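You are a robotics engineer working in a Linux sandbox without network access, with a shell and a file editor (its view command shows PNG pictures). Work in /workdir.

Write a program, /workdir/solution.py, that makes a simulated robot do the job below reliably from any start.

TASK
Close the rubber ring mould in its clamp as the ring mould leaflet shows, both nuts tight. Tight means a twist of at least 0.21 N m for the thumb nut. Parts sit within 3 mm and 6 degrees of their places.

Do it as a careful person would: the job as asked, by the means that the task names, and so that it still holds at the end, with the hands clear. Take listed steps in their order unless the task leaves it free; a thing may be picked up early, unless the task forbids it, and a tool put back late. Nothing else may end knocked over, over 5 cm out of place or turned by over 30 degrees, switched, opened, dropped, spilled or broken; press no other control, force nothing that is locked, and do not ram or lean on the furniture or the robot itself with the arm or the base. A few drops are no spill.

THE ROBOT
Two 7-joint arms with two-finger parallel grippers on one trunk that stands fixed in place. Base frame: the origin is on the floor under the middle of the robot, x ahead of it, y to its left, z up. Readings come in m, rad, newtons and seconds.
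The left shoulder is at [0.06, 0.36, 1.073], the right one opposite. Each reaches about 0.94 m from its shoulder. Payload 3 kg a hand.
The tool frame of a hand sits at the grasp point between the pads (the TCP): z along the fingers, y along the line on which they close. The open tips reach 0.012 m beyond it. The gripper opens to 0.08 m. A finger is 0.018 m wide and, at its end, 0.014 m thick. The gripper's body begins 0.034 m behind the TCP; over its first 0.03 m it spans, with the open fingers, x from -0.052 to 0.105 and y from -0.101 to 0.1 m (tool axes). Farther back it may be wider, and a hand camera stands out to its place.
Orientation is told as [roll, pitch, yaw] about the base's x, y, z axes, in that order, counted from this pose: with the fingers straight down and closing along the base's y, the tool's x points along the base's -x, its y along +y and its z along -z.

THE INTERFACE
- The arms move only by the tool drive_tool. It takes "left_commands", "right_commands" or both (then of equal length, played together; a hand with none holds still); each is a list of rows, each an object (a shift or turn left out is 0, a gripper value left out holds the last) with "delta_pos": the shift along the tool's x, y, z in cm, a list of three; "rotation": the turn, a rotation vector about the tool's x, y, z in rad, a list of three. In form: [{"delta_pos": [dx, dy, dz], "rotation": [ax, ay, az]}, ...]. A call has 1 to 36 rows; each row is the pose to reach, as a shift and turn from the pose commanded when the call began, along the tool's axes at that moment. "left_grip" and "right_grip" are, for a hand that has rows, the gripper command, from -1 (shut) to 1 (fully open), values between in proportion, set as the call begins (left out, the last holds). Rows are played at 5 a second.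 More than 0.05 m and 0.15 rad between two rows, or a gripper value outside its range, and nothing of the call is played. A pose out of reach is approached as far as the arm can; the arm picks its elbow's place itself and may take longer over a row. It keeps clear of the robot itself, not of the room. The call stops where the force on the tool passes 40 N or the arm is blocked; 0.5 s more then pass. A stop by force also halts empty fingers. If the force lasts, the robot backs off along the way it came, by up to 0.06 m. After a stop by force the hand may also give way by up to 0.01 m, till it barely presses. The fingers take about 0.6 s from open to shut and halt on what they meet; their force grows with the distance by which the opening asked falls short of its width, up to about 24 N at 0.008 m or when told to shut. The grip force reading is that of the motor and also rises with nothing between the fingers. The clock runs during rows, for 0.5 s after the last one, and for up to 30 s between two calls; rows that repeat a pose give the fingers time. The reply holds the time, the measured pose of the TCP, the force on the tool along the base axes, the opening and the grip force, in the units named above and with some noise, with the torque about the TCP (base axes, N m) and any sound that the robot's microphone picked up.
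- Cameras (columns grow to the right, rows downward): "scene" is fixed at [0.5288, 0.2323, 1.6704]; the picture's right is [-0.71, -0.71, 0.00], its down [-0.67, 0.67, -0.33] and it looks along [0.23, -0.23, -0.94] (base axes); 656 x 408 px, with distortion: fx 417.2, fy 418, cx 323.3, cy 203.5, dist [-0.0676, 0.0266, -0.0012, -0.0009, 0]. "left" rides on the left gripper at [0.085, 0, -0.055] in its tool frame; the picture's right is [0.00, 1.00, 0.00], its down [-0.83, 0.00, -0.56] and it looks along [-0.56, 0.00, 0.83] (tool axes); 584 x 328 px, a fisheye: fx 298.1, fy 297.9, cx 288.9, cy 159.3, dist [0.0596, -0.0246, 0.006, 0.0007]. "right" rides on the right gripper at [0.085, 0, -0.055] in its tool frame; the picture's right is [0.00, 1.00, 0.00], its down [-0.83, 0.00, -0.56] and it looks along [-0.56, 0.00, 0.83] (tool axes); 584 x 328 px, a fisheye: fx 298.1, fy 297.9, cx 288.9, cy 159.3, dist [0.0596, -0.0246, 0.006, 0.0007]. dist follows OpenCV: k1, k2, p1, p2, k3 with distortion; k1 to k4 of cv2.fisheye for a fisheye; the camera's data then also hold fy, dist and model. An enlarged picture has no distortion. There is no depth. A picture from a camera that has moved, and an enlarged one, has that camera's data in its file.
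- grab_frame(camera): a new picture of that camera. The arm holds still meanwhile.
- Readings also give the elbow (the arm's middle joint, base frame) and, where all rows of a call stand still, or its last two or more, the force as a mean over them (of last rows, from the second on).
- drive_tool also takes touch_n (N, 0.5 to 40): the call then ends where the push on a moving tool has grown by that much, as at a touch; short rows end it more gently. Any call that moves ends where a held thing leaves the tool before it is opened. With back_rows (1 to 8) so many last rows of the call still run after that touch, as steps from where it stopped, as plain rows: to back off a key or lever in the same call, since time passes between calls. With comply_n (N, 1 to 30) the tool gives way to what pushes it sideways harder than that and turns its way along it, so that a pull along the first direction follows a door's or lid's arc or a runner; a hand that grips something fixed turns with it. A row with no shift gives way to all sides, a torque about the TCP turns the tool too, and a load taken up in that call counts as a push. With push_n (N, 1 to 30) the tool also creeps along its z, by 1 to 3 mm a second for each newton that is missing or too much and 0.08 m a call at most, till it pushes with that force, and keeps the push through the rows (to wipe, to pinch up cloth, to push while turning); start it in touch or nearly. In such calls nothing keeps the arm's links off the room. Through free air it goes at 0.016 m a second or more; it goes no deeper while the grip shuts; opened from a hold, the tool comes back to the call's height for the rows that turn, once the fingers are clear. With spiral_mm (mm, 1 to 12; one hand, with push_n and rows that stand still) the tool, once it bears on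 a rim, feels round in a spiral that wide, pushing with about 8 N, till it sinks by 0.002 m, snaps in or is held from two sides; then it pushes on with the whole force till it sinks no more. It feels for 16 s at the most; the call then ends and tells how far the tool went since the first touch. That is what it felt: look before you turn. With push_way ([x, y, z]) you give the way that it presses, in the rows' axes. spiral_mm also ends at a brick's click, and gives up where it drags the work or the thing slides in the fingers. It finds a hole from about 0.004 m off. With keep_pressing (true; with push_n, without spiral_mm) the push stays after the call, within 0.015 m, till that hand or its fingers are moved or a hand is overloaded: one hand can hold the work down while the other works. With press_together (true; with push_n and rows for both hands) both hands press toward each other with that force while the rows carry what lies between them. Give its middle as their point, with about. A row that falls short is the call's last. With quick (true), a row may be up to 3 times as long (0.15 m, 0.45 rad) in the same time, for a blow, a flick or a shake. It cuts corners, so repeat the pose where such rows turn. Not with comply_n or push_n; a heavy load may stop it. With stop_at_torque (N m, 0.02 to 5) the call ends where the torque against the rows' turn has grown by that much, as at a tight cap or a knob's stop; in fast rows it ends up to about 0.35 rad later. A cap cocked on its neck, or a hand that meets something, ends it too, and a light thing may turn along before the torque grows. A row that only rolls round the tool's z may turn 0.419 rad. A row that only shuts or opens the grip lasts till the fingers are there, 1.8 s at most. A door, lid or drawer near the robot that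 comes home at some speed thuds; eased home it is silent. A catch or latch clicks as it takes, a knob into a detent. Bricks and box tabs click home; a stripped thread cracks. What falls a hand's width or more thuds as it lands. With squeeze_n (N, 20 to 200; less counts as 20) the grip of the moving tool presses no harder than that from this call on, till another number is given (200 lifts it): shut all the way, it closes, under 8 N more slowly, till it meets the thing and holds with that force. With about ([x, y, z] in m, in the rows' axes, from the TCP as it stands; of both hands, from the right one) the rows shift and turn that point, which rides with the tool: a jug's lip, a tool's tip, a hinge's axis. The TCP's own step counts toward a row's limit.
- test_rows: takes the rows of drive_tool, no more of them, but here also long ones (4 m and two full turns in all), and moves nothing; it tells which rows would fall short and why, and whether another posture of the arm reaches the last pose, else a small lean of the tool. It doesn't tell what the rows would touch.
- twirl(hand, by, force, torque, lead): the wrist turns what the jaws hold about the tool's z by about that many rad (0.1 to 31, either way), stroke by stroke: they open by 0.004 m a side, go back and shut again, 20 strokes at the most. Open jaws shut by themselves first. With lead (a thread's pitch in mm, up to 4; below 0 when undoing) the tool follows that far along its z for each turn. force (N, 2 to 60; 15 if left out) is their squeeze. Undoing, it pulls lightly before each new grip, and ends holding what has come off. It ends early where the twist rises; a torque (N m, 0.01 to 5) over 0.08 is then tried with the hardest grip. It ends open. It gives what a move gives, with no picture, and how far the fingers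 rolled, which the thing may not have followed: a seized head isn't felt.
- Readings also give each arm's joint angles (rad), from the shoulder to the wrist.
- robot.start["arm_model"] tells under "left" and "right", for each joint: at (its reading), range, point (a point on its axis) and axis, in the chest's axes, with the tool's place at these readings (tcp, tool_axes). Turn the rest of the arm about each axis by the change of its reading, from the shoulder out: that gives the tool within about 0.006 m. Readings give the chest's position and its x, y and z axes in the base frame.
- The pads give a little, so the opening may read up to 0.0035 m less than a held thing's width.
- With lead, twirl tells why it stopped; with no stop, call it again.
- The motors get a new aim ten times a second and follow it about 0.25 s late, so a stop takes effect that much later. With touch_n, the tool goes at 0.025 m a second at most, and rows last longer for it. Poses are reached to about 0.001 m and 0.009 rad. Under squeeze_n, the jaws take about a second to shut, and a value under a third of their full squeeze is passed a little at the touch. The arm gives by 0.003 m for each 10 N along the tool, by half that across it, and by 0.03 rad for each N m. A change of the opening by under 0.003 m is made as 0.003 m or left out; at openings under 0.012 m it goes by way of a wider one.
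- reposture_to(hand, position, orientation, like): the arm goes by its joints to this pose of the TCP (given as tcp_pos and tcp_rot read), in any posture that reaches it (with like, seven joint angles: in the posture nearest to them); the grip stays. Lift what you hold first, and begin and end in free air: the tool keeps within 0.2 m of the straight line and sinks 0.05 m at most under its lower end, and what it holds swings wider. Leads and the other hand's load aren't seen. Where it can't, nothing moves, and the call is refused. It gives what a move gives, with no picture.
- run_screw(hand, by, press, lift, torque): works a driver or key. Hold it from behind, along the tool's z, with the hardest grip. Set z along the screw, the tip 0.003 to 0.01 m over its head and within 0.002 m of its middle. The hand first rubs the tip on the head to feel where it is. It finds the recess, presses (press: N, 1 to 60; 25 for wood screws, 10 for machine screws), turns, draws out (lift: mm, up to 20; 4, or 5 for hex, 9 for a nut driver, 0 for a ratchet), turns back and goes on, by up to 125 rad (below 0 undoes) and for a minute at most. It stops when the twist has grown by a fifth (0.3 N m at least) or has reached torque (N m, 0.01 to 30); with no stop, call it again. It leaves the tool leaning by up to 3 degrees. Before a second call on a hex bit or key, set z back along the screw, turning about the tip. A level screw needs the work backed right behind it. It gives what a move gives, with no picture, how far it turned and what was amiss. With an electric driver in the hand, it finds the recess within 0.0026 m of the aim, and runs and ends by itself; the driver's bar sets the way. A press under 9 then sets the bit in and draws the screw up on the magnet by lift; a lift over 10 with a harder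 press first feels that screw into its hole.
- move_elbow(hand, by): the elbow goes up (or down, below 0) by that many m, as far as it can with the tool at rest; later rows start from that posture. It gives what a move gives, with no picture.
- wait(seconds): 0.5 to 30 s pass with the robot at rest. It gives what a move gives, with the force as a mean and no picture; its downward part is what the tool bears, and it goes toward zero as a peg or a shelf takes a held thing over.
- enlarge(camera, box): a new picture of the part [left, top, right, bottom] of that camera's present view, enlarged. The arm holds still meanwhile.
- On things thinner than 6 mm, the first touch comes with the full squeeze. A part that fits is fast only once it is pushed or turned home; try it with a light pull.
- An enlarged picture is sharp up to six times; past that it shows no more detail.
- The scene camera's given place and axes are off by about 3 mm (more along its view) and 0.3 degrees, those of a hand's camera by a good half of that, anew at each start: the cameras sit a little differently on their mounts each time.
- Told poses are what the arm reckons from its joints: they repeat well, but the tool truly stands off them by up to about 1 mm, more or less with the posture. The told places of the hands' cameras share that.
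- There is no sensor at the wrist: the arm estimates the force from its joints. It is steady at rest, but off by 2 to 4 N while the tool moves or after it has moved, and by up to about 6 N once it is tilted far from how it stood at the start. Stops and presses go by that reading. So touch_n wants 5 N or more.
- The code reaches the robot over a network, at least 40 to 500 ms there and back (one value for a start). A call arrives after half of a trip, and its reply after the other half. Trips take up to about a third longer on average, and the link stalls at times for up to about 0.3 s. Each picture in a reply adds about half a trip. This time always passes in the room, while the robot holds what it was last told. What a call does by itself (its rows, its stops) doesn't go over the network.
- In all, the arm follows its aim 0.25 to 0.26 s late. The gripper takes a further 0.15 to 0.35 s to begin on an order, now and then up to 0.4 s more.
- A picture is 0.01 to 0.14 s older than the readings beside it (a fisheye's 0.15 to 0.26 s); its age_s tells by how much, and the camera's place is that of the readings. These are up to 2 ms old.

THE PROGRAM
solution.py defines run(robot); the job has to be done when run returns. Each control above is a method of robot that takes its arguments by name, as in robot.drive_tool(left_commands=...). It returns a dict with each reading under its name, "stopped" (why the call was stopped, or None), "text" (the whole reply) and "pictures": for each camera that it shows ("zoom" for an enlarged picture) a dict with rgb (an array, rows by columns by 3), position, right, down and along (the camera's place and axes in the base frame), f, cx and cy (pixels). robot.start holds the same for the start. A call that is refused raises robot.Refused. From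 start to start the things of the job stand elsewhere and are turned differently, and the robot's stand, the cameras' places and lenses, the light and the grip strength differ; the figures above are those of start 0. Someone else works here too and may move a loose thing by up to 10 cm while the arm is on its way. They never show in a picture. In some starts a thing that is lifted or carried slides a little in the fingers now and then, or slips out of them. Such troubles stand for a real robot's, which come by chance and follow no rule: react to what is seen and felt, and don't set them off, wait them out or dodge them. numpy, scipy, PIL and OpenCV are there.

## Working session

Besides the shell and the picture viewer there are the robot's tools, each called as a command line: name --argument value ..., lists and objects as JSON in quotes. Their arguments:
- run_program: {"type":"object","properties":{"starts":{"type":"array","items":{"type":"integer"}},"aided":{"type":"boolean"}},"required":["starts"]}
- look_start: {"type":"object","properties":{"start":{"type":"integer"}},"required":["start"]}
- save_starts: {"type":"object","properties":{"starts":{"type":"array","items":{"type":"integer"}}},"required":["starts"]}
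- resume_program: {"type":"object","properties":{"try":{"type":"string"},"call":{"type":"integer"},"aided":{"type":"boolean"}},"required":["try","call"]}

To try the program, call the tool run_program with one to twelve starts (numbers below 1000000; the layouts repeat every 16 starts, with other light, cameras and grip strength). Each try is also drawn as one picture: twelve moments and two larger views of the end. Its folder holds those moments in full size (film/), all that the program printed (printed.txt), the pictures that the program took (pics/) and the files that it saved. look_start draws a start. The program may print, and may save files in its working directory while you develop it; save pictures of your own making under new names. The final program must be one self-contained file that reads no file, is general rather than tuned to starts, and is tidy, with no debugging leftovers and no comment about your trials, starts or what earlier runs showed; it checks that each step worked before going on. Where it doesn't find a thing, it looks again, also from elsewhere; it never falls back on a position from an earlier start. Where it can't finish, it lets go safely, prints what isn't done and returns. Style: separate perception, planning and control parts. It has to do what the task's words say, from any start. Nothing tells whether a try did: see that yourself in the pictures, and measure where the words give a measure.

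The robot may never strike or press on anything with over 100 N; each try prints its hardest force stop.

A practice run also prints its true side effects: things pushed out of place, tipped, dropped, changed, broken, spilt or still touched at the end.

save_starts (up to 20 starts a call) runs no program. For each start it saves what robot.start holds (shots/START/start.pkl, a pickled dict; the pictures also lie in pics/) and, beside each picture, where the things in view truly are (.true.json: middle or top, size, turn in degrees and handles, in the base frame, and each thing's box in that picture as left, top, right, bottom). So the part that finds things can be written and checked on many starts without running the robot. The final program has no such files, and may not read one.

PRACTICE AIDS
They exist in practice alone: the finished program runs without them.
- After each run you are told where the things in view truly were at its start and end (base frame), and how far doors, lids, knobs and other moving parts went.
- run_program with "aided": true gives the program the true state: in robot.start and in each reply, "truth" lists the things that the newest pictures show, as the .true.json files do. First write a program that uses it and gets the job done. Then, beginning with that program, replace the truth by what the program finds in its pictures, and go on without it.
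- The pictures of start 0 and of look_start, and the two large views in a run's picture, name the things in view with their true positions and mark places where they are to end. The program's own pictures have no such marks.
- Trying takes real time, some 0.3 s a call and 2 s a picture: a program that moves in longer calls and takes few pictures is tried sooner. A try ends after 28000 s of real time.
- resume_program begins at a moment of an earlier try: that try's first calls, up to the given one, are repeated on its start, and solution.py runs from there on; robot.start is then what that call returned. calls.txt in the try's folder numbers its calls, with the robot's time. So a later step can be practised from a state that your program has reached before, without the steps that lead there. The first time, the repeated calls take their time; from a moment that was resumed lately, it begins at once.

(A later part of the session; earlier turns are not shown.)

```bash
cd /workdir; cat lg.sh; awk '$1>=335 && $1<=475' runs/071_start153/log.txt | cut -c1-260 | head -220
```

```text
#!/bin/bash
# usage: lg.sh run from-call [to-call]
awk -v a=$2 -v b=${3:-9999} '$1+0>=a && $1+0<=b && $1 ~ /^[0-9]+$/ || /Trouble|Lost|Error/' runs/$1/log.txt | sed "s/drive_tool //;s/ mould half//;s/'//g;s/  */ /g" | cut -c1-${W:-200}
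335  1026   drive_tool l n=8 {} p=[726.6   7.7 853.8] F=[ 1.2 -1.3 -0.2] Mz=-0.11 w=45.4/0 j3=0.57 j7=-1.88 ez=1.18 | 
335  1026 tighten 
336  1029   drive_tool l n=12 {'left_grip': 0.12} p=[724.4 119.5 853.9] F=[ 1.1 -1.   0.7] Mz=-0.03 w=45.4/0 j3=0.42 j7=-1.10 ez=1.24 | 
337  1029     fit pressure plate v1 sup=0.94 d=[-0.4 -1.2 -0.8] r=[-0.  -0.  -0.1] err=[-0.1 -0.9  0.2] -0.1
337  1029     fit clamp v1 sup=0.89 d=[-0.3 -0.7 -0.5] r=[ 0.  -0.  -0.3] err=[ 0.4 -0.3  0.7] -0.2
337  1029     fit clamp v1 sup=0.94 d=[ 0.   0.2 -0. ] r=[-0. -0. -0.] err=[ 0.4 -0.1  0.6] -0.2
337  1029     fit pressure plate v1 sup=0.92 d=[-0.1 -0.3 -0.2] r=[-0.  -0.   0.2] err=[-0.1 -0.8  0.3] -0.1
337  1029     fit thumb nut v1 sup=0.91 d=[-0.  -0.1 -0.1] r=[ 0. -0.  0.] err=[ 0.3 -0.3  1.4] -0.5
337  1029     NUT ok=True play=0.63 [('press', [0.784, 0.792], 0, -89.0), ('thumb', [0.792, 0.807], 0, 35.0), ('thumb', [0.792, 0.807], 0, -2.0)]
338  1031   drive_tool l n=4 {} p=[723.9 118.2 825. ] F=[ 0.4  0.8 -0.3] Mz=0.06 w=45.4/0 j3=0.42 j7=-1.18 ez=1.22 | 
339  1033   drive_tool l n=6 {'touch_n': 7.0} p=[724.7 119.1 808.1] F=[ 1.5 -1.4  2.7] Mz=0.08 w=45.4/0 j3=0.41 j7=-1.19 ez=1.22 | 
340  1046   twirl l n=0 {'hand': 'left', 'by': np.float64(6.66), 'force': 60.0, 'torque': 0.45, 'lead': 1.25} p=[723.8 119.7 808.8] F=[ 0.3 -1.4  0.7] Mz=-0.02 w=45.1/0 j3=0.48 j7=-1.57 ez=1.21 | fingers rolled: 0.367 strokes: 2 stopped: the twist at the wrist
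341  1049   drive_tool l n=8 {} p=[723.9 119.8 853.8] F=[ 1.5  0.2 -0.1] Mz=-0.07 w=45.1/0 j3=0.51 j7=-1.58 ez=1.24 | 
341  1049 tighten 
342  1055   drive_tool l n=27 {'left_grip': 0.12} p=[725.8   6.5 853.2] F=[1.9 0.5 0.6] Mz=0.06 w=45.1/0 j3=0.04 j7=0.97 ez=1.20 | 
343  1055     fit pressure plate v1 sup=0.98 d=[-0.1  1.7  0.4] r=[-0.  -0.   0.1] err=[ 0.8 -0.   0.8] 0.0
343  1055     fit clamp v1 sup=0.77 d=[-0.1  1.1  0.4] r=[-0.   0.   0.2] err=[ 0.3 -0.1  1. ] -0.0
343  1055     fit clamp v1 sup=0.98 d=[-0.1 -0.   0. ] r=[-0.   0.   0.1] err=[ 0.2 -0.1  1. ] 0.0
343  1055     fit pressure plate v1 sup=0.98 d=[0.  0.7 0.1] r=[-0.  -0.  -0.1] err=[ 0.8 -0.   0.8] 0.0
343  1055     fit thumb nut v1 sup=0.94 d=[-0. -0.  0.] r=[ 0. -0. -0.] err=[ 0.1 -0.1  1.3] 0.4
343  1055     NUT ok=True play=0.04 [('press', [0.784, 0.792], 0, -89.0), ('thumb', [0.792, 0.807], 0, 35.0), ('thumb', [0.792, 0.807], 0, -2.0)]
344  1057   drive_tool l n=4 {} p=[726.7   8.3 825.5] F=[ 1.  -1.6  0.9] Mz=0.01 w=45.1/0 j3=0.07 j7=0.76 ez=1.19 | 
345  1059   drive_tool l n=6 {'touch_n': 7.0} p=[725.7   7.4 808.7] F=[ 1.7 -1.3  1. ] Mz=0.08 w=45.1/0 j3=0.07 j7=0.75 ez=1.18 | 
346  1072   twirl l n=0 {'hand': 'left', 'by': np.float64(3.7), 'force': 60.0, 'torque': 0.45, 'lead': 1.25} p=[725.7   7.6 809.2] F=[ 0.2 -0.9  0.8] Mz=0.04 w=43.8/0 j3=0.07 j7=0.76 ez=1.18 | fingers rolled: 0.017 strokes: 2 stopped: the twist at the wrist ro
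347  1074   drive_tool l n=8 {} p=[725.7   8.  854.3] F=[ 0.4 -2.8  0.5] Mz=-0.14 w=43.8/0 j3=0.07 j7=0.75 ez=1.20 | 
348  1075   drive_tool l n=3 {'left_grip': 0.12} p=[725.7   7.9 854.2] F=[ 0.4 -2.8  0.5] Mz=-0.14 w=43.8/0 j3=0.07 j7=0.75 ez=1.20 | 
349  1075     fit pressure plate v1 sup=1.00 d=[-0.2 -0.4  0.5] r=[ 0.   0.  -0.2] err=[ 0.6 -0.4  1.3] -0.2
349  1075     fit clamp v1 sup=0.91 d=[-0.  -0.1  0.2] r=[ 0.  -0.  -0.2] err=[ 1.2 -0.2  1.2] -0.1
349  1075     fit clamp v1 sup=0.99 d=[-0.   0.   0.1] r=[-0.  0.  0.] err=[ 1.2 -0.2  1.2] -0.1
349  1075     fit pressure plate v1 sup=1.00 d=[-0.1 -0.1  0.2] r=[ 0. -0. -0.] err=[ 0.7 -0.3  1.1] -0.2
349  1075     fit thumb nut v1 sup=0.91 d=[-0.  0.  0.] r=[-0.  -0.   0.1] err=[ 0.9 -0.2  1.5] -0.1
349  1075     NUT ok=True play=-0.14 [('press', [0.784, 0.792], 0, -89.0), ('thumb', [0.792, 0.807], 0, 34.0), ('thumb', [0.792, 0.807], 0, -2.0)]
349  1075 drag 
350  1110   drive_tool l n=20 {'left_grip': 1.0} p=[ 381.5  500.8 1072.9] F=[ 1.2 -1.7 -0.9] Mz=-0.02 w=80.0/0 j3=-0.28 j7=-0.25 ez=1.37 | 
351  1112   reposture_to l n=0 {'hand': 'left', 'position': [0.38, 0.5001, 1.0731], 'orientation': [0.0, 0.0, 0.0], 'like': [-0.41, -0.5, 0.0, 2.5, 0.0, 1.1, -0.41]} p=[ 380.6  500.  1072.7] F=[ 1.  -0.4 -0.7] Mz=0.11 w=80.0/0 j3=0.11 j7=-0.47 ez=1.38 | 
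352  1117   drive_tool r n=22 {'right_grip': -1.0} p=[609.  125.3 800.6] F=[-0.6 -1.  -0.6] Mz=0.06 w=0.0/24 j3=0.38 j7=0.92 ez=1.19 | 
353  1117     fit sprue bush v1 sup=0.96 d=[-0.3  0.3 -0.5] r=[ 0. -0.  0.] err=[-0.7  1.2  0.6] 0.0
353  1117     IDENT sprue bush True [('sprue bush', array([587.3, 125.2, 740.6]), 0, 'err=[-0.7  1.2  0.6] 0.0')]
354  1119   drive_tool r n=4 {} p=[610.3 125.3 772.7] F=[ 0.8 -0.9 -0.8] Mz=0.17 w=0.0/23 j3=0.36 j7=0.92 ez=1.17 | 
355  1121   drive_tool r n=7 {'touch_n': 7.0} p=[609.2 125.5 755.1] F=[ 0.2 -1.9  1.4] Mz=0.07 w=0.0/23 j3=0.35 j7=0.93 ez=1.16 | 
356  1123   drive_tool r n=5 {'touch_n': 18.0} p=[596.2 125.1 754.9] F=[ 0.5 -1.3  0.6] Mz=0.10 w=0.0/24 j3=0.35 j7=0.95 ez=1.17 | 
357  1124   drive_tool r n=3 {} p=[599.7 125.1 754.6] F=[ 0.3 -1.6  0.1] Mz=0.09 w=0.0/23 j3=0.35 j7=0.94 ez=1.17 | 
358  1126   drive_tool r n=8 {} p=[600.  125.5 799.9] F=[ 0.2 -0.1 -1.4] Mz=0.04 w=0.0/24 j3=0.37 j7=0.93 ez=1.20 | 
359  1132   drive_tool r n=22 {'right_grip': 1.0} p=[ 379.9 -498.2 1076. ] F=[ 1.2 -0.2 -0.4] Mz=0.17 w=80.0/0 j3=-0.03 j7=-0.39 ez=1.38 | 
360  1135   drive_tool l n=15 {'left_grip': 1.0} p=[534.6 142.  856.1] F=[ 1.   0.8 -0.6] Mz=0.00 w=80.0/0 j3=0.46 j7=0.24 ez=1.35 | 
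361  1135     IDENT sprue bush True [('sprue bush', array([544.7, 126.3, 774.9]), 180, 'err=[0.7 0.3 0.9] 0.0')]
361  1135 carry_out sprue bush right cost=1.4 host=None tilt=[0.51, 0.87]
362  1140   drive_tool l n=15 {'left_grip': 1.0} p=[ 380.   500.9 1071.3] F=[ 0.7 -0.8 -1. ] Mz=-0.08 w=80.0/0 j3=0.12 j7=-0.49 ez=1.38 | 
363  1145   drive_tool r n=21 {'right_grip': -0.4} p=[542.4 124.  803.5] F=[ 1.3 -0.8 -0.1] Mz=0.08 w=24.0/0 j3=-0.08 j7=1.14 ez=1.26 | 
364  1145     fit sprue bush v1 sup=0.89 d=[-1.3  0.3 -0.2] r=[ 0. -0.  0.] err=[-0.5  0.6  0.6] 0.0
365  1147   drive_tool r n=3 {} p=[540.6 124.7 796.8] F=[ 1.1 -0.4  1.1] Mz=0.03 w=24.0/0 j3=-0.12 j7=1.17 ez=1.25 | 
366  1150   drive_tool r n=13 {'touch_n': 7.0} p=[540.8 124.9 758.2] F=[ 1.2 -0.8  0.7] Mz=0.12 w=24.0/0 j3=-0.18 j7=1.21 ez=1.22 | 
367  1151   drive_tool r n=1 {'right_grip': -1.0} p=[540.8 124.9 758.3] F=[ 1.1 -0.8  0.8] Mz=0.13 w=14.4/42 j3=-0.18 j7=1.21 ez=1.22 | 
367  1151 line_up 
368  1153   drive_tool r n=4 {} p=[540.8 124.4 773.1] F=[ 0.  -0.7  0.2] Mz=0.08 w=14.4/42 j3=-0.16 j7=1.19 ez=1.24 | 
369  1158   drive_tool r n=23 {} p=[544.9 126.4 772.6] F=[0.4 1.1 1.4] Mz=-0.12 w=14.4/42 j3=0.09 j7=-0.78 ez=1.17 | 
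369  1158 push_home 
370  1159   drive_tool r n=3 {} p=[544.1 126.3 761.7] F=[-0.8  0.9  1.3] Mz=-0.02 w=14.4/42 j3=0.08 j7=-0.79 ez=1.17 | 
371  1161   drive_tool r n=4 {'touch_n': 7.0} p=[545.  126.8 754.3] F=[-1.7  0.7  2.5] Mz=-0.05 w=14.4/42 j3=0.08 j7=-0.78 ez=1.16 | 
371  1161 let_go 
372  1164   drive_tool r n=12 {'right_grip': -0.54} p=[544.6 126.7 754.3] F=[-2.7 -0.4  4.2] Mz=-0.06 w=18.6/1 j3=0.08 j7=-0.78 ez=1.16 | 
373  1166   drive_tool r n=1 {'right_grip': -0.4} p=[544.3 126.6 754.3] F=[-1.2  1.1  0.8] Mz=-0.05 w=24.3/0 j3=0.08 j7=-0.78 ez=1.16 | 
374  1168   drive_tool r n=8 {} p=[544.5 126.3 798.7] F=[-0.5  0.2 -0.5] Mz=-0.08 w=24.6/0 j3=0.09 j7=-0.81 ez=1.19 | 
375  1174   drive_tool r n=25 {'right_grip': 1.0} p=[ 379.7 -499.7 1073.3] F=[ 1.2 -1.1  0.2] Mz=0.01 w=79.4/0 j3=-0.50 j7=-0.10 ez=1.36 | 
376  1176   reposture_to r n=0 {'hand': 'right', 'position': [0.38, -0.4999, 1.0731], 'orientation': [0.0, 0.0, 0.0], 'like': [-0.41, -0.5, 0.0, 2.5, 0.0, 1.1, -0.41]} p=[ 380.1 -499.9 1072.6] F=[ 1.3 -1.4  0.7] Mz=0.14 w=79.4/0 j3=0.10 j7=-0.47 ez=1.38 | 
377  1179   drive_tool l n=14 {'left_grip': 1.0} p=[492.4 156.1 871.5] F=[-0.4 -1.9  0.8] Mz=-0.01 w=80.0/0 j3=0.56 j7=0.16 ez=1.37 | 
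378  1179     IDENT sprue bush True [('sprue bush', array([533.2, 138.6, 748.8]), 90, 'err=[ 0.3 -0.3  0.8] 0.0')]
378  1179 carry_out sprue bush right cost=1.6 host=None tilt=[0.51, 1.06]
379  1184   drive_tool l n=14 {'left_grip': 1.0} p=[ 378.6  500.6 1072.6] F=[ 0.7 -1.2  1.3] Mz=0.04 w=80.0/0 j3=0.13 j7=-0.50 ez=1.38 | 
380  1189   drive_tool r n=25 {'right_grip': -0.4} p=[551.  117.6 801.4] F=[ 1.1 -1.  -0.5] Mz=0.23 w=24.3/0 j3=0.54 j7=-1.84 ez=1.21 | 
381  1190   drive_tool r n=3 {'right_grip': -0.4} p=[553.7 118.4 803.4] F=[ 1.4 -1.4 -0.6] Mz=0.27 w=24.3/0 j3=0.54 j7=-1.84 ez=1.21 | 
382  1190     fit sprue bush v1 sup=0.00 d=[ 2.5 -1.1 -0. ] r=[ -0.   -0.  -14.8] err=[ 23.4 -64.1   0.8] 0.0
382  1190     IDENT sprue bush True [('sprue bush', array([511.3, 202.4, 748.7]), 90, 'err=[-1.2  0.7  0.7] 0.0')]
382  1190 PRINT Planning anew: the sprue bush lies otherwise than was planned for.
382  1190 carry_out sprue bush right cost=1.6 host=None tilt=[0.51, 1.06]
383  1193   drive_tool r n=7 {'right_grip': -0.4} p=[527.  176.6 803.2] F=[ 0.1 -1.  -0.9] Mz=0.30 w=24.3/0 j3=0.52 j7=-1.56 ez=1.21 | 
384  1193     fit sprue bush v1 sup=0.91 d=[-0.1 -0.2 -0.1] r=[-0.  -0.  -0.2] err=[-1.3  0.5  0.7] 0.0
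385  1195   drive_tool r n=3 {} p=[525.7 176.5 797.5] F=[ 0.3 -0.1  0.2] Mz=0.23 w=24.3/0 j3=0.52 j7=-1.57 ez=1.21 | 
386  1198   drive_tool r n=13 {'touch_n': 7.0} p=[526.  176.5 758.3] F=[ 0.3 -2.8 -0.2] Mz=0.23 w=24.3/0 j3=0.51 j7=-1.59 ez=1.18 | 
387  1200   drive_tool r n=1 {'right_grip': -1.0} p=[526.  176.5 758.3] F=[ 0.3 -2.9 -0.3] Mz=0.24 w=14.4/42 j3=0.51 j7=-1.59 ez=1.18 | 
387  1200 line_up 
388  1201   drive_tool r n=4 {} p=[525.7 176.8 773.3] F=[ 1.  -1.9 -1.7] Mz=0.30 w=14.4/41 j3=0.52 j7=-1.58 ez=1.19 | 
389  1205   drive_tool r n=18 {} p=[511.2 202.5 786.1] F=[-0.3 -0.1  1. ] Mz=-0.06 w=14.4/42 j3=-0.46 j7=-0.96 ez=1.14 | 
389  1205 push_home 
390  1207   drive_tool r n=3 {} p=[511.2 201.8 774.9] F=[-0.5 -1.6  2. ] Mz=0.13 w=14.4/42 j3=-0.46 j7=-0.95 ez=1.13 | 
391  1208   drive_tool r n=4 {'touch_n': 7.0} p=[511.9 203.6 769. ] F=[-1.7 -1.3  5.1] Mz=0.15 w=14.4/42 j3=-0.45 j7=-0.95 ez=1.12 | 
391  1208 let_go 
392  1211   drive_tool r n=12 {'right_grip': -0.54} p=[511.7 203.4 767.3] F=[-0.8 -0.1  1.4] Mz=-0.01 w=18.2/0 j3=-0.45 j7=-0.95 ez=1.12 | 
393  1213   drive_tool r n=1 {'right_grip': -0.4} p=[511.7 203.4 767.3] F=[-0.7 -0.2  1.5] Mz=-0.02 w=24.3/0 j3=-0.45 j7=-0.95 ez=1.12 | 
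394  1215   drive_tool r n=8 {} p=[511.7 203.1 812.7] F=[-0.7 -0.7  1.8] Mz=-0.04 w=24.3/0 j3=-0.46 j7=-0.98 ez=1.16 | 
395  1221   drive_tool r n=28 {'right_grip': 1.0} p=[ 381.5 -499.6 1074.1] F=[ 0.3 -0.4 -0.1] Mz=0.18 w=80.0/0 j3=-0.90 j7=0.26 ez=1.27 | 
396  1224   reposture_to r n=0 {'hand': 'right', 'position': [0.38, -0.4999, 1.0731], 'orientation': [0.0, 0.0, 0.0], 'like': [-0.41, -0.5, 0.0, 2.5, 0.0, 1.1, -0.41]} p=[ 379.8 -500.1 1073.2] F=[0.6 0.1 0.8] Mz=0.17 w=80.0/0 j3=0.10 j7=-0.47 ez=1.38 | 
397  1227   drive_tool l n=13 {'left_grip': 1.0} p=[478.2 211.7 855.9] F=[1.4 0.3 0.5] Mz=-0.08 w=80.0/0 j3=0.55 j7=0.15 ez=1.38 | 
398  1227     IDENT sprue bush True [('sprue bush', array([522.3, 198.4, 740.7]), 0, 'err=[0.3 0.4 0.7] 0.0')]
398  1227 drag 
399  1260   drive_tool l n=7 {'left_grip': -1.0} p=[541.7 187.8 799.8] F=[ 0.2 -1.8  0.6] Mz=-0.02 w=0.0/33 j3=0.45 j7=0.16 ez=1.32 | 
400  1260     fit sprue bush v1 sup=0.94 d=[ 0.3 -0.2  0.1] r=[ 0. -0.  0.] err=[0.5 0.2 0.8] 0.0
400  1260     IDENT sprue bush True [('sprue bush', array([522.5, 198.2, 740.8]), 0, 'err=[0.5 0.2 0.8] 0.0')]
401  1262   drive_tool l n=4 {} p=[541.7 186.6 773.5] F=[ 1.  -0.5  1.2] Mz=0.03 w=0.0/33 j3=0.40 j7=0.20 ez=1.31 | 
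402  1264   drive_tool l n=7 {'touch_n': 7.0} p=[542.6 187.2 755.4] F=[ 0.3 -2.   0.6] Mz=0.04 w=0.0/32 j3=0.36 j7=0.22 ez=1.30 | 
403  1266   drive_tool l n=5 {'touch_n': 18.0} p=[530.4 194.3 755.6] F=[ 1.2 -1.7 -0.8] Mz=0.08 w=0.0/32 j3=0.35 j7=0.23 ez=1.30 | 
404  1267   drive_tool l n=3 {} p=[533.4 191.5 755.5] F=[ 0.6 -0.4 -0.1] Mz=-0.15 w=0.0/33 j3=0.35 j7=0.23 ez=1.30 | 
405  1269   drive_tool l n=8 {} p=[533.5 192.1 800.3] F=[ 0.9 -0.9 -0.9] Mz=-0.07 w=0.0/32 j3=0.45 j7=0.15 ez=1.33 | 
406  1271   drive_tool l n=7 {'left_grip': 1.0} p=[472.4 217.2 855.9] F=[ 0.7 -0.8 -1.5] Mz=-0.08 w=79.7/0 j3=0.60 j7=0.13 ez=1.38 | 
407  1271     IDENT sprue bush True [('sprue bush', array([489.8, 229. , 774.8]), 180, 'err=[ 0.8 -0.   0.8] 0.0')]
407  1271 carry_out sprue bush left cost=1.5 host=None tilt=[0.51, 0.87]
408  1276   drive_tool l n=9 {'left_grip': -0.4} p=[486.2 229.1 803.2] F=[ 0.5 -1.2 -0.7] Mz=0.02 w=24.0/0 j3=0.94 j7=2.06 ez=1.32 | 
409  1276     fit sprue bush v1 sup=0.90 d=[0.5 0.  0.1] r=[ 0. -0.  0.] err=[1.3 0.  0.9] 0.0
410  1277   drive_tool l n=3 {} p=[487.  228.9 797.2] F=[-0.6 -0.7  0.3] Mz=-0.02 w=24.0/0 j3=0.96 j7=2.05 ez=1.31 | 
411  1281   drive_tool l n=13 {'touch_n': 7.0} p=[486.8 229.  758.5] F=[-1.1 -1.   0.1] Mz=0.15 w=24.0/0 j3=1.07 j7=1.83 ez=1.21 | 
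412  1282   drive_tool l n=1 {'left_grip': -1.0} p=[486.8 229.  758.5] F=[-1.1 -0.8  0.2] Mz=0.15 w=14.7/42 j3=1.07 j7=1.83 ez=1.21 | 
412  1282 line_up 
413  1284   drive_tool l n=4 {} p=[486.6 228.9 773.3] F=[-1.1 -0.8 -0.2] Mz=0.02 w=14.7/42 j3=1.11 j7=1.82 ez=1.22 | 
414  1290   drive_tool l n=30 {} p=[504.6 229.1 772.6] F=[-1.3 -2.3  0.9] Mz=0.00 w=14.7/42 j3=0.79 j7=-0.46 ez=1.30 | 
414  1290 push_home 
415  1292   drive_tool l n=3 {} p=[504.5 229.  763. ] F=[-1.8 -2.9  0.4] Mz=0.22 w=14.7/42 j3=0.77 j7=-0.45 ez=1.29 | 
416  1293   drive_tool l n=4 {'touch_n': 7.0} p=[505.3 228.8 755.4] F=[-2.5 -3.1  5.6] Mz=0.31 w=14.7/42 j3=0.75 j7=-0.44 ez=1.28 | 
416  1293 let_go 
417  1296   drive_tool l n=12 {'left_grip': -0.54} p=[505.2 228.7 755.5] F=[-1.3 -3.6  0.8] Mz=0.25 w=18.6/0 j3=0.75 j7=-0.45 ez=1.28 | 
418  1298   drive_tool l n=1 {'left_grip': -0.4} p=[505.2 228.7 755.5] F=[-0.7 -2.8  0.6] Mz=0.21 w=23.7/0 j3=0.75 j7=-0.45 ez=1.28 | 
419  1300   drive_tool l n=8 {} p=[505.8 228.8 798.9] F=[-1.7 -3.5 -0.1] Mz=0.00 w=23.7/0 j3=0.82 j7=-0.49 ez=1.32 | 
420  1306   drive_tool l n=25 {'left_grip': 1.0} p=[447.3 233.9 871.8] F=[ 1.6 -1.7  0.8] Mz=0.08 w=80.0/0 j3=1.54 j7=0.55 ez=1.37 | 
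421  1306     IDENT sprue bush True [('sprue bush', array([488.2, 220.8, 748.8]), 90, 'err=[-0.2  0.4  0.8] 0.0')]
421  1306 carry_out sprue bush left cost=1.8 host=None tilt=[0.51, 1.06]
422  1312   drive_tool l n=24 {'left_grip': -0.4} p=[513.7 236.2 803.6] F=[ 1.  -0.4  1. ] Mz=0.09 w=23.7/0 j3=1.25 j7=-1.85 ez=1.15 | 
423  1312     fit sprue bush v1 sup=0.93 d=[ 0.3 -0.2 -0.1] r=[ 0.  -0.  -0.4] err=[0.2 0.1 0.7] 0.0
424  1314   drive_tool l n=3 {} p=[514.2 235.4 797.4] F=[ 0.  -0.7  0.9] Mz=-0.07 w=23.7/0 j3=1.23 j7=-1.86 ez=1.15 | 
425  1317   drive_tool l n=13 {'touch_n': 7.0} p=[513.8 234.6 757.7] F=[ 1.4 -0.9 -0.7] Mz=-0.03 w=23.7/0 j3=1.15 j7=-1.87 ez=1.13 | 
426  1318   drive_tool l n=1 {'left_grip': -1.0} p=[513.9 234.7 757.8] F=[ 1.7 -0.7 -0.6] Mz=-0.04 w=14.7/42 j3=1.16 j7=-1.86 ez=1.13 | 
426  1318 line_up 
427  1320   drive_tool l n=4 {} p=[514.4 235.1 773. ] F=[ 1.6 -0.5 -0.2] Mz=-0.08 w=14.7/42 j3=1.19 j7=-1.85 ez=1.14 | 
428  1324   drive_tool l n=18 {} p=[503.8 221.5 785.1] F=[-1.7 -4.6 -0.4] Mz=0.14 w=14.7/43 j3=0.97 j7=-0.47 ez=1.26 | 
428  1324 push_home 
429  1325   drive_tool l n=3 {} p=[503.6 221.  775. ] F=[-1.9 -2.3  0.3] Mz=0.07 w=14.7/42 j3=0.94 j7=-0.46 ez=1.25 | 
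430  1327   drive_tool l n=4 {'touch_n': 7.0} p=[503.6 221.  769.9] F=[-1.1 -2.4 -0.1] Mz=0.16 w=14.4/42 j3=0.93 j7=-0.46 ez=1.25 | stopped in row 4 (left hand): TOUCH
430  1327 let_go 
431  1330   drive_tool l n=12 {'left_grip': -0.54} p=[503.6 221.  770. ] F=[-1.  -2.3  0.1] Mz=0.20 w=18.6/0 j3=0.93 j7=-0.46 ez=1.25 | 
432  1332   drive_tool l n=1 {'left_grip': -0.4} p=[503.6 221.  770. ] F=[-1.1 -2.3  0. ] Mz=0.20 w=23.4/0 j3=0.93 j7=-0.46 ez=1.25 | 
433  1334   drive_tool l n=8 {} p=[503.1 221.  814.6] F=[-2.  -3.3 -0.7] Mz=0.09 w=23.4/0 j3=1.06 j7=-0.51 ez=1.28 | 
434  1340   drive_tool l n=26 {'left_grip': 1.0} p=[468.6 236.9 855.9] F=[ 1.2 -0.5 -0.8] Mz=0.05 w=79.4/0 j3=1.48 j7=0.94 ez=1.19 | 
435  1340     IDENT sprue bush True [('sprue bush', array([512. , 226.6, 740.7]), 0, 'err=[1.  0.6 0.7] 0.0')]
435  1340 drag 
436  1373   drive_tool l n=11 {'left_grip': -1.0} p=[531.5 238.3 800. ] F=[ 1.3 -1.2  0.5] Mz=0.06 w=0.0/32 j3=1.30 j7=1.64 ez=1.16 | 
437  1373     fit sprue bush v1 sup=0.95 d=[0.1 0.4 0. ] r=[ 0. -0. -0.] err=[1.1 1.  0.8] 0.0
437  1373     IDENT sprue bush True [('sprue bush', array([512.1, 227. , 740.8]), 0, 'err=[1.1 1.  0.8] 0.0')]
438  1375   drive_tool l n=4 {} p=[531.6 237.5 773.2] F=[-0.5  0.9  1.6] Mz=-0.01 w=0.0/33 j3=1.23 j7=1.66 ez=1.15 | 
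439  1377   drive_tool l n=7 {'touch_n': 7.0} p=[532.1 238.4 755. ] F=[ 0.1 -1.8  1.1] Mz=-0.05 w=0.0/33 j3=1.20 j7=1.66 ez=1.14 | 
440  1379   drive_tool l n=5 {'touch_n': 18.0} p=[519.8 231.7 755.1] F=[ 0.1 -2.3  1.1] Mz=0.00 w=0.0/32 j3=1.19 j7=1.70 ez=1.14 | 
441  1380   drive_tool l n=3 {} p=[522.8 234.  755. ] F=[-0.3 -1.3  1. ] Mz=0.03 w=0.0/33 j3=1.19 j7=1.69 ez=1.14 | heard: thud
442  1382   drive_tool l n=8 {} p=[523.  233.4 800. ] F=[ 2.3 -0.8  0. ] Mz=-0.12 w=0.0/32 j3=1.30 j7=1.66 ez=1.16 | 
443  1385   drive_tool l n=11 {'left_grip': 1.0} p=[461.3 234.1 856. ] F=[-0.2  0.6 -0.5] Mz=-0.18 w=79.7/0 j3=1.48 j7=0.93 ez=1.19 | 
444  1385     IDENT sprue bush False [('sprue bush', array([503.5, 222. , 740.8]), 0, 'err=[  1.5  60.  749.8] 0.0')]
445  1392   drive_tool l n=30 {'left_grip': 1.0} p=[551.2 210.6 907.9] F=[ 0.6 -0.2  0.4] Mz=0.07 w=79.7/0 j3=1.58 j7=-2.29 ez=1.15 | 
447  1397   drive_tool l n=17 {'left_grip': 1.0} p=[517.2 269.1 909.1] F=[ 1.5 -1.5  0.6] Mz=-0.05 w=79.7/0 j3=1.60 j7=-0.83 ez=1.19 | 
449  1400   drive_tool l n=12 {'left_grip': 1.0} p=[507.4 212.7 964.7] F=[1.  0.9 0.9] Mz=0.21 w=79.7/0 j3=1.55 j7=-0.02 ez=1.28 | 
451  1404   drive_tool l n=12 {'left_grip': 1.0} p=[456.5 236.4 908.6] F=[-0.7 -0.7  0. ] Mz=0.17 w=79.7/0 j3=1.64 j7=0.77 ez=1.27 | 
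453  1408   drive_tool l n=17 {'left_grip': 1.0} p=[487.9 175.5 907.7] F=[-0.5  0.9 -0.5] Mz=0.03 w=79.7/0 j3=1.44 j7=2.07 ez=1.36 | 
454  1408     ASTRAY sprue bush v5 spot=[503.5 222. ] False [([0.502, 0.162, 0.008], 90)]
455  1416   drive_tool l n=36 {'left_grip': 1.0} p=[722.1  69.9 910. ] F=[0.  0.3 0.3] Mz=0.05 w=79.7/0 j3=1.27 j7=-1.78 ez=1.16 | 
456  1419   drive_tool l n=10 {'left_grip': 1.0} p=[771.6  46.5 908.8] F=[-1.8 -1.1  1.3] Mz=0.04 w=79.7/0 j3=1.24 j7=-2.74 ez=1.13 | 
458  1424   drive_tool l n=17 {'left_grip': 1.0} p=[744.  109.3 908.1] F=[ 1.  -0.8  0.6] Mz=-0.12 w=79.7/0 j3=1.20 j7=-1.15 ez=1.17 | 
460  1428   drive_tool l n=17 {'left_grip': 1.0} p=[679.4  84.2 908.3] F=[ 0.3 -0.2  0.9] Mz=0.03 w=79.7/0 j3=1.12 j7=0.48 ez=1.22 | 
462  1432   drive_tool l n=17 {'left_grip': 1.0} p=[704.2  18.7 909.1] F=[ 1.4 -0.9 -0.3] Mz=-0.06 w=79.7/0 j3=0.87 j7=1.95 ez=1.21 | 
463  1432     ASTRAY sprue bush v4 spot=[725.2  63.8] False [([0.502, 0.162, 0.008], 90)]
464  1444   drive_tool l n=36 {'left_grip': 1.0} p=[778.4 356.1 908.2] F=[ 0.9 -0.2  0.7] Mz=-0.11 w=79.7/0 j3=1.28 j7=-2.33 ez=1.16 | 
465  1446   drive_tool l n=5 {'left_grip': 1.0} p=[783.1 376.1 908.5] F=[-0.2 -0.1 -0.7] Mz=0.02 w=79.7/0 j3=1.30 j7=-2.61 ez=1.15 | 
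467  1452   drive_tool l n=24 {'left_grip': 1.0} p=[740.9 363.9 965.5] F=[ 0.2 -0.5 -0.2] Mz=0.06 w=79.7/0 j3=0.98 j7=-0.36 ez=1.20 | 
469  1458   drive_tool l n=24 {'left_grip': 1.0} p=[734.2 322.2 907.8] F=[0.3 1.9 0.4] Mz=-0.06 w=79.7/0 j3=0.86 j7=1.99 ez=1.26 | 
470  1458     ASTRAY sprue bush v3 spot=[734. 372.] False [([0.502, 0.162, 0.008], 90)]
470  1458 PRINT Set back: the sprue bush is not where it was left.
471  1465   drive_tool l n=17 {'left_grip': 1.0} p=[ 379.9  501.6 1073.1] F=[ 0.7 -0.7  0.1] Mz=-0.01 w=79.7/0 j3=2.22 j7=0.29 ez=1.26 | 
472  1470   reposture_to l n=0 {'hand': 'left', 'position': [0.38, 0.5001, 1.0731], 'orientation': [0.0, 0.0, 0.0], 'like': [-0.41, -0.5, 0.0, 2.5, 0.0, 1.1, -0.41]} p=[ 380.2  499.9 1072.6] F=[ 0.9 -0.7 -0.4] Mz=0.08 w=79.7/0 j3=0.11 j7=-0.47 ez=1.38 | 
473  1474   drive_tool r n=13 {'right_grip': 1.0} p=[ 517.2 -160.4 1087.7] F=[ 0.2 -0.5 -0.6] Mz=0.35 w=80.0/0 j3=0.59 j7=0.38 ez=1.38 | 
475  1476   drive_tool r n=9 {'right_grip': 1.0} p=[ 694.5 -159.1 1080.8] F=[ 0.4 -0.8 -0.3] Mz=0.14 w=80.0/0 j3=0.54 j7=0.42 ez=1.28 | 
```

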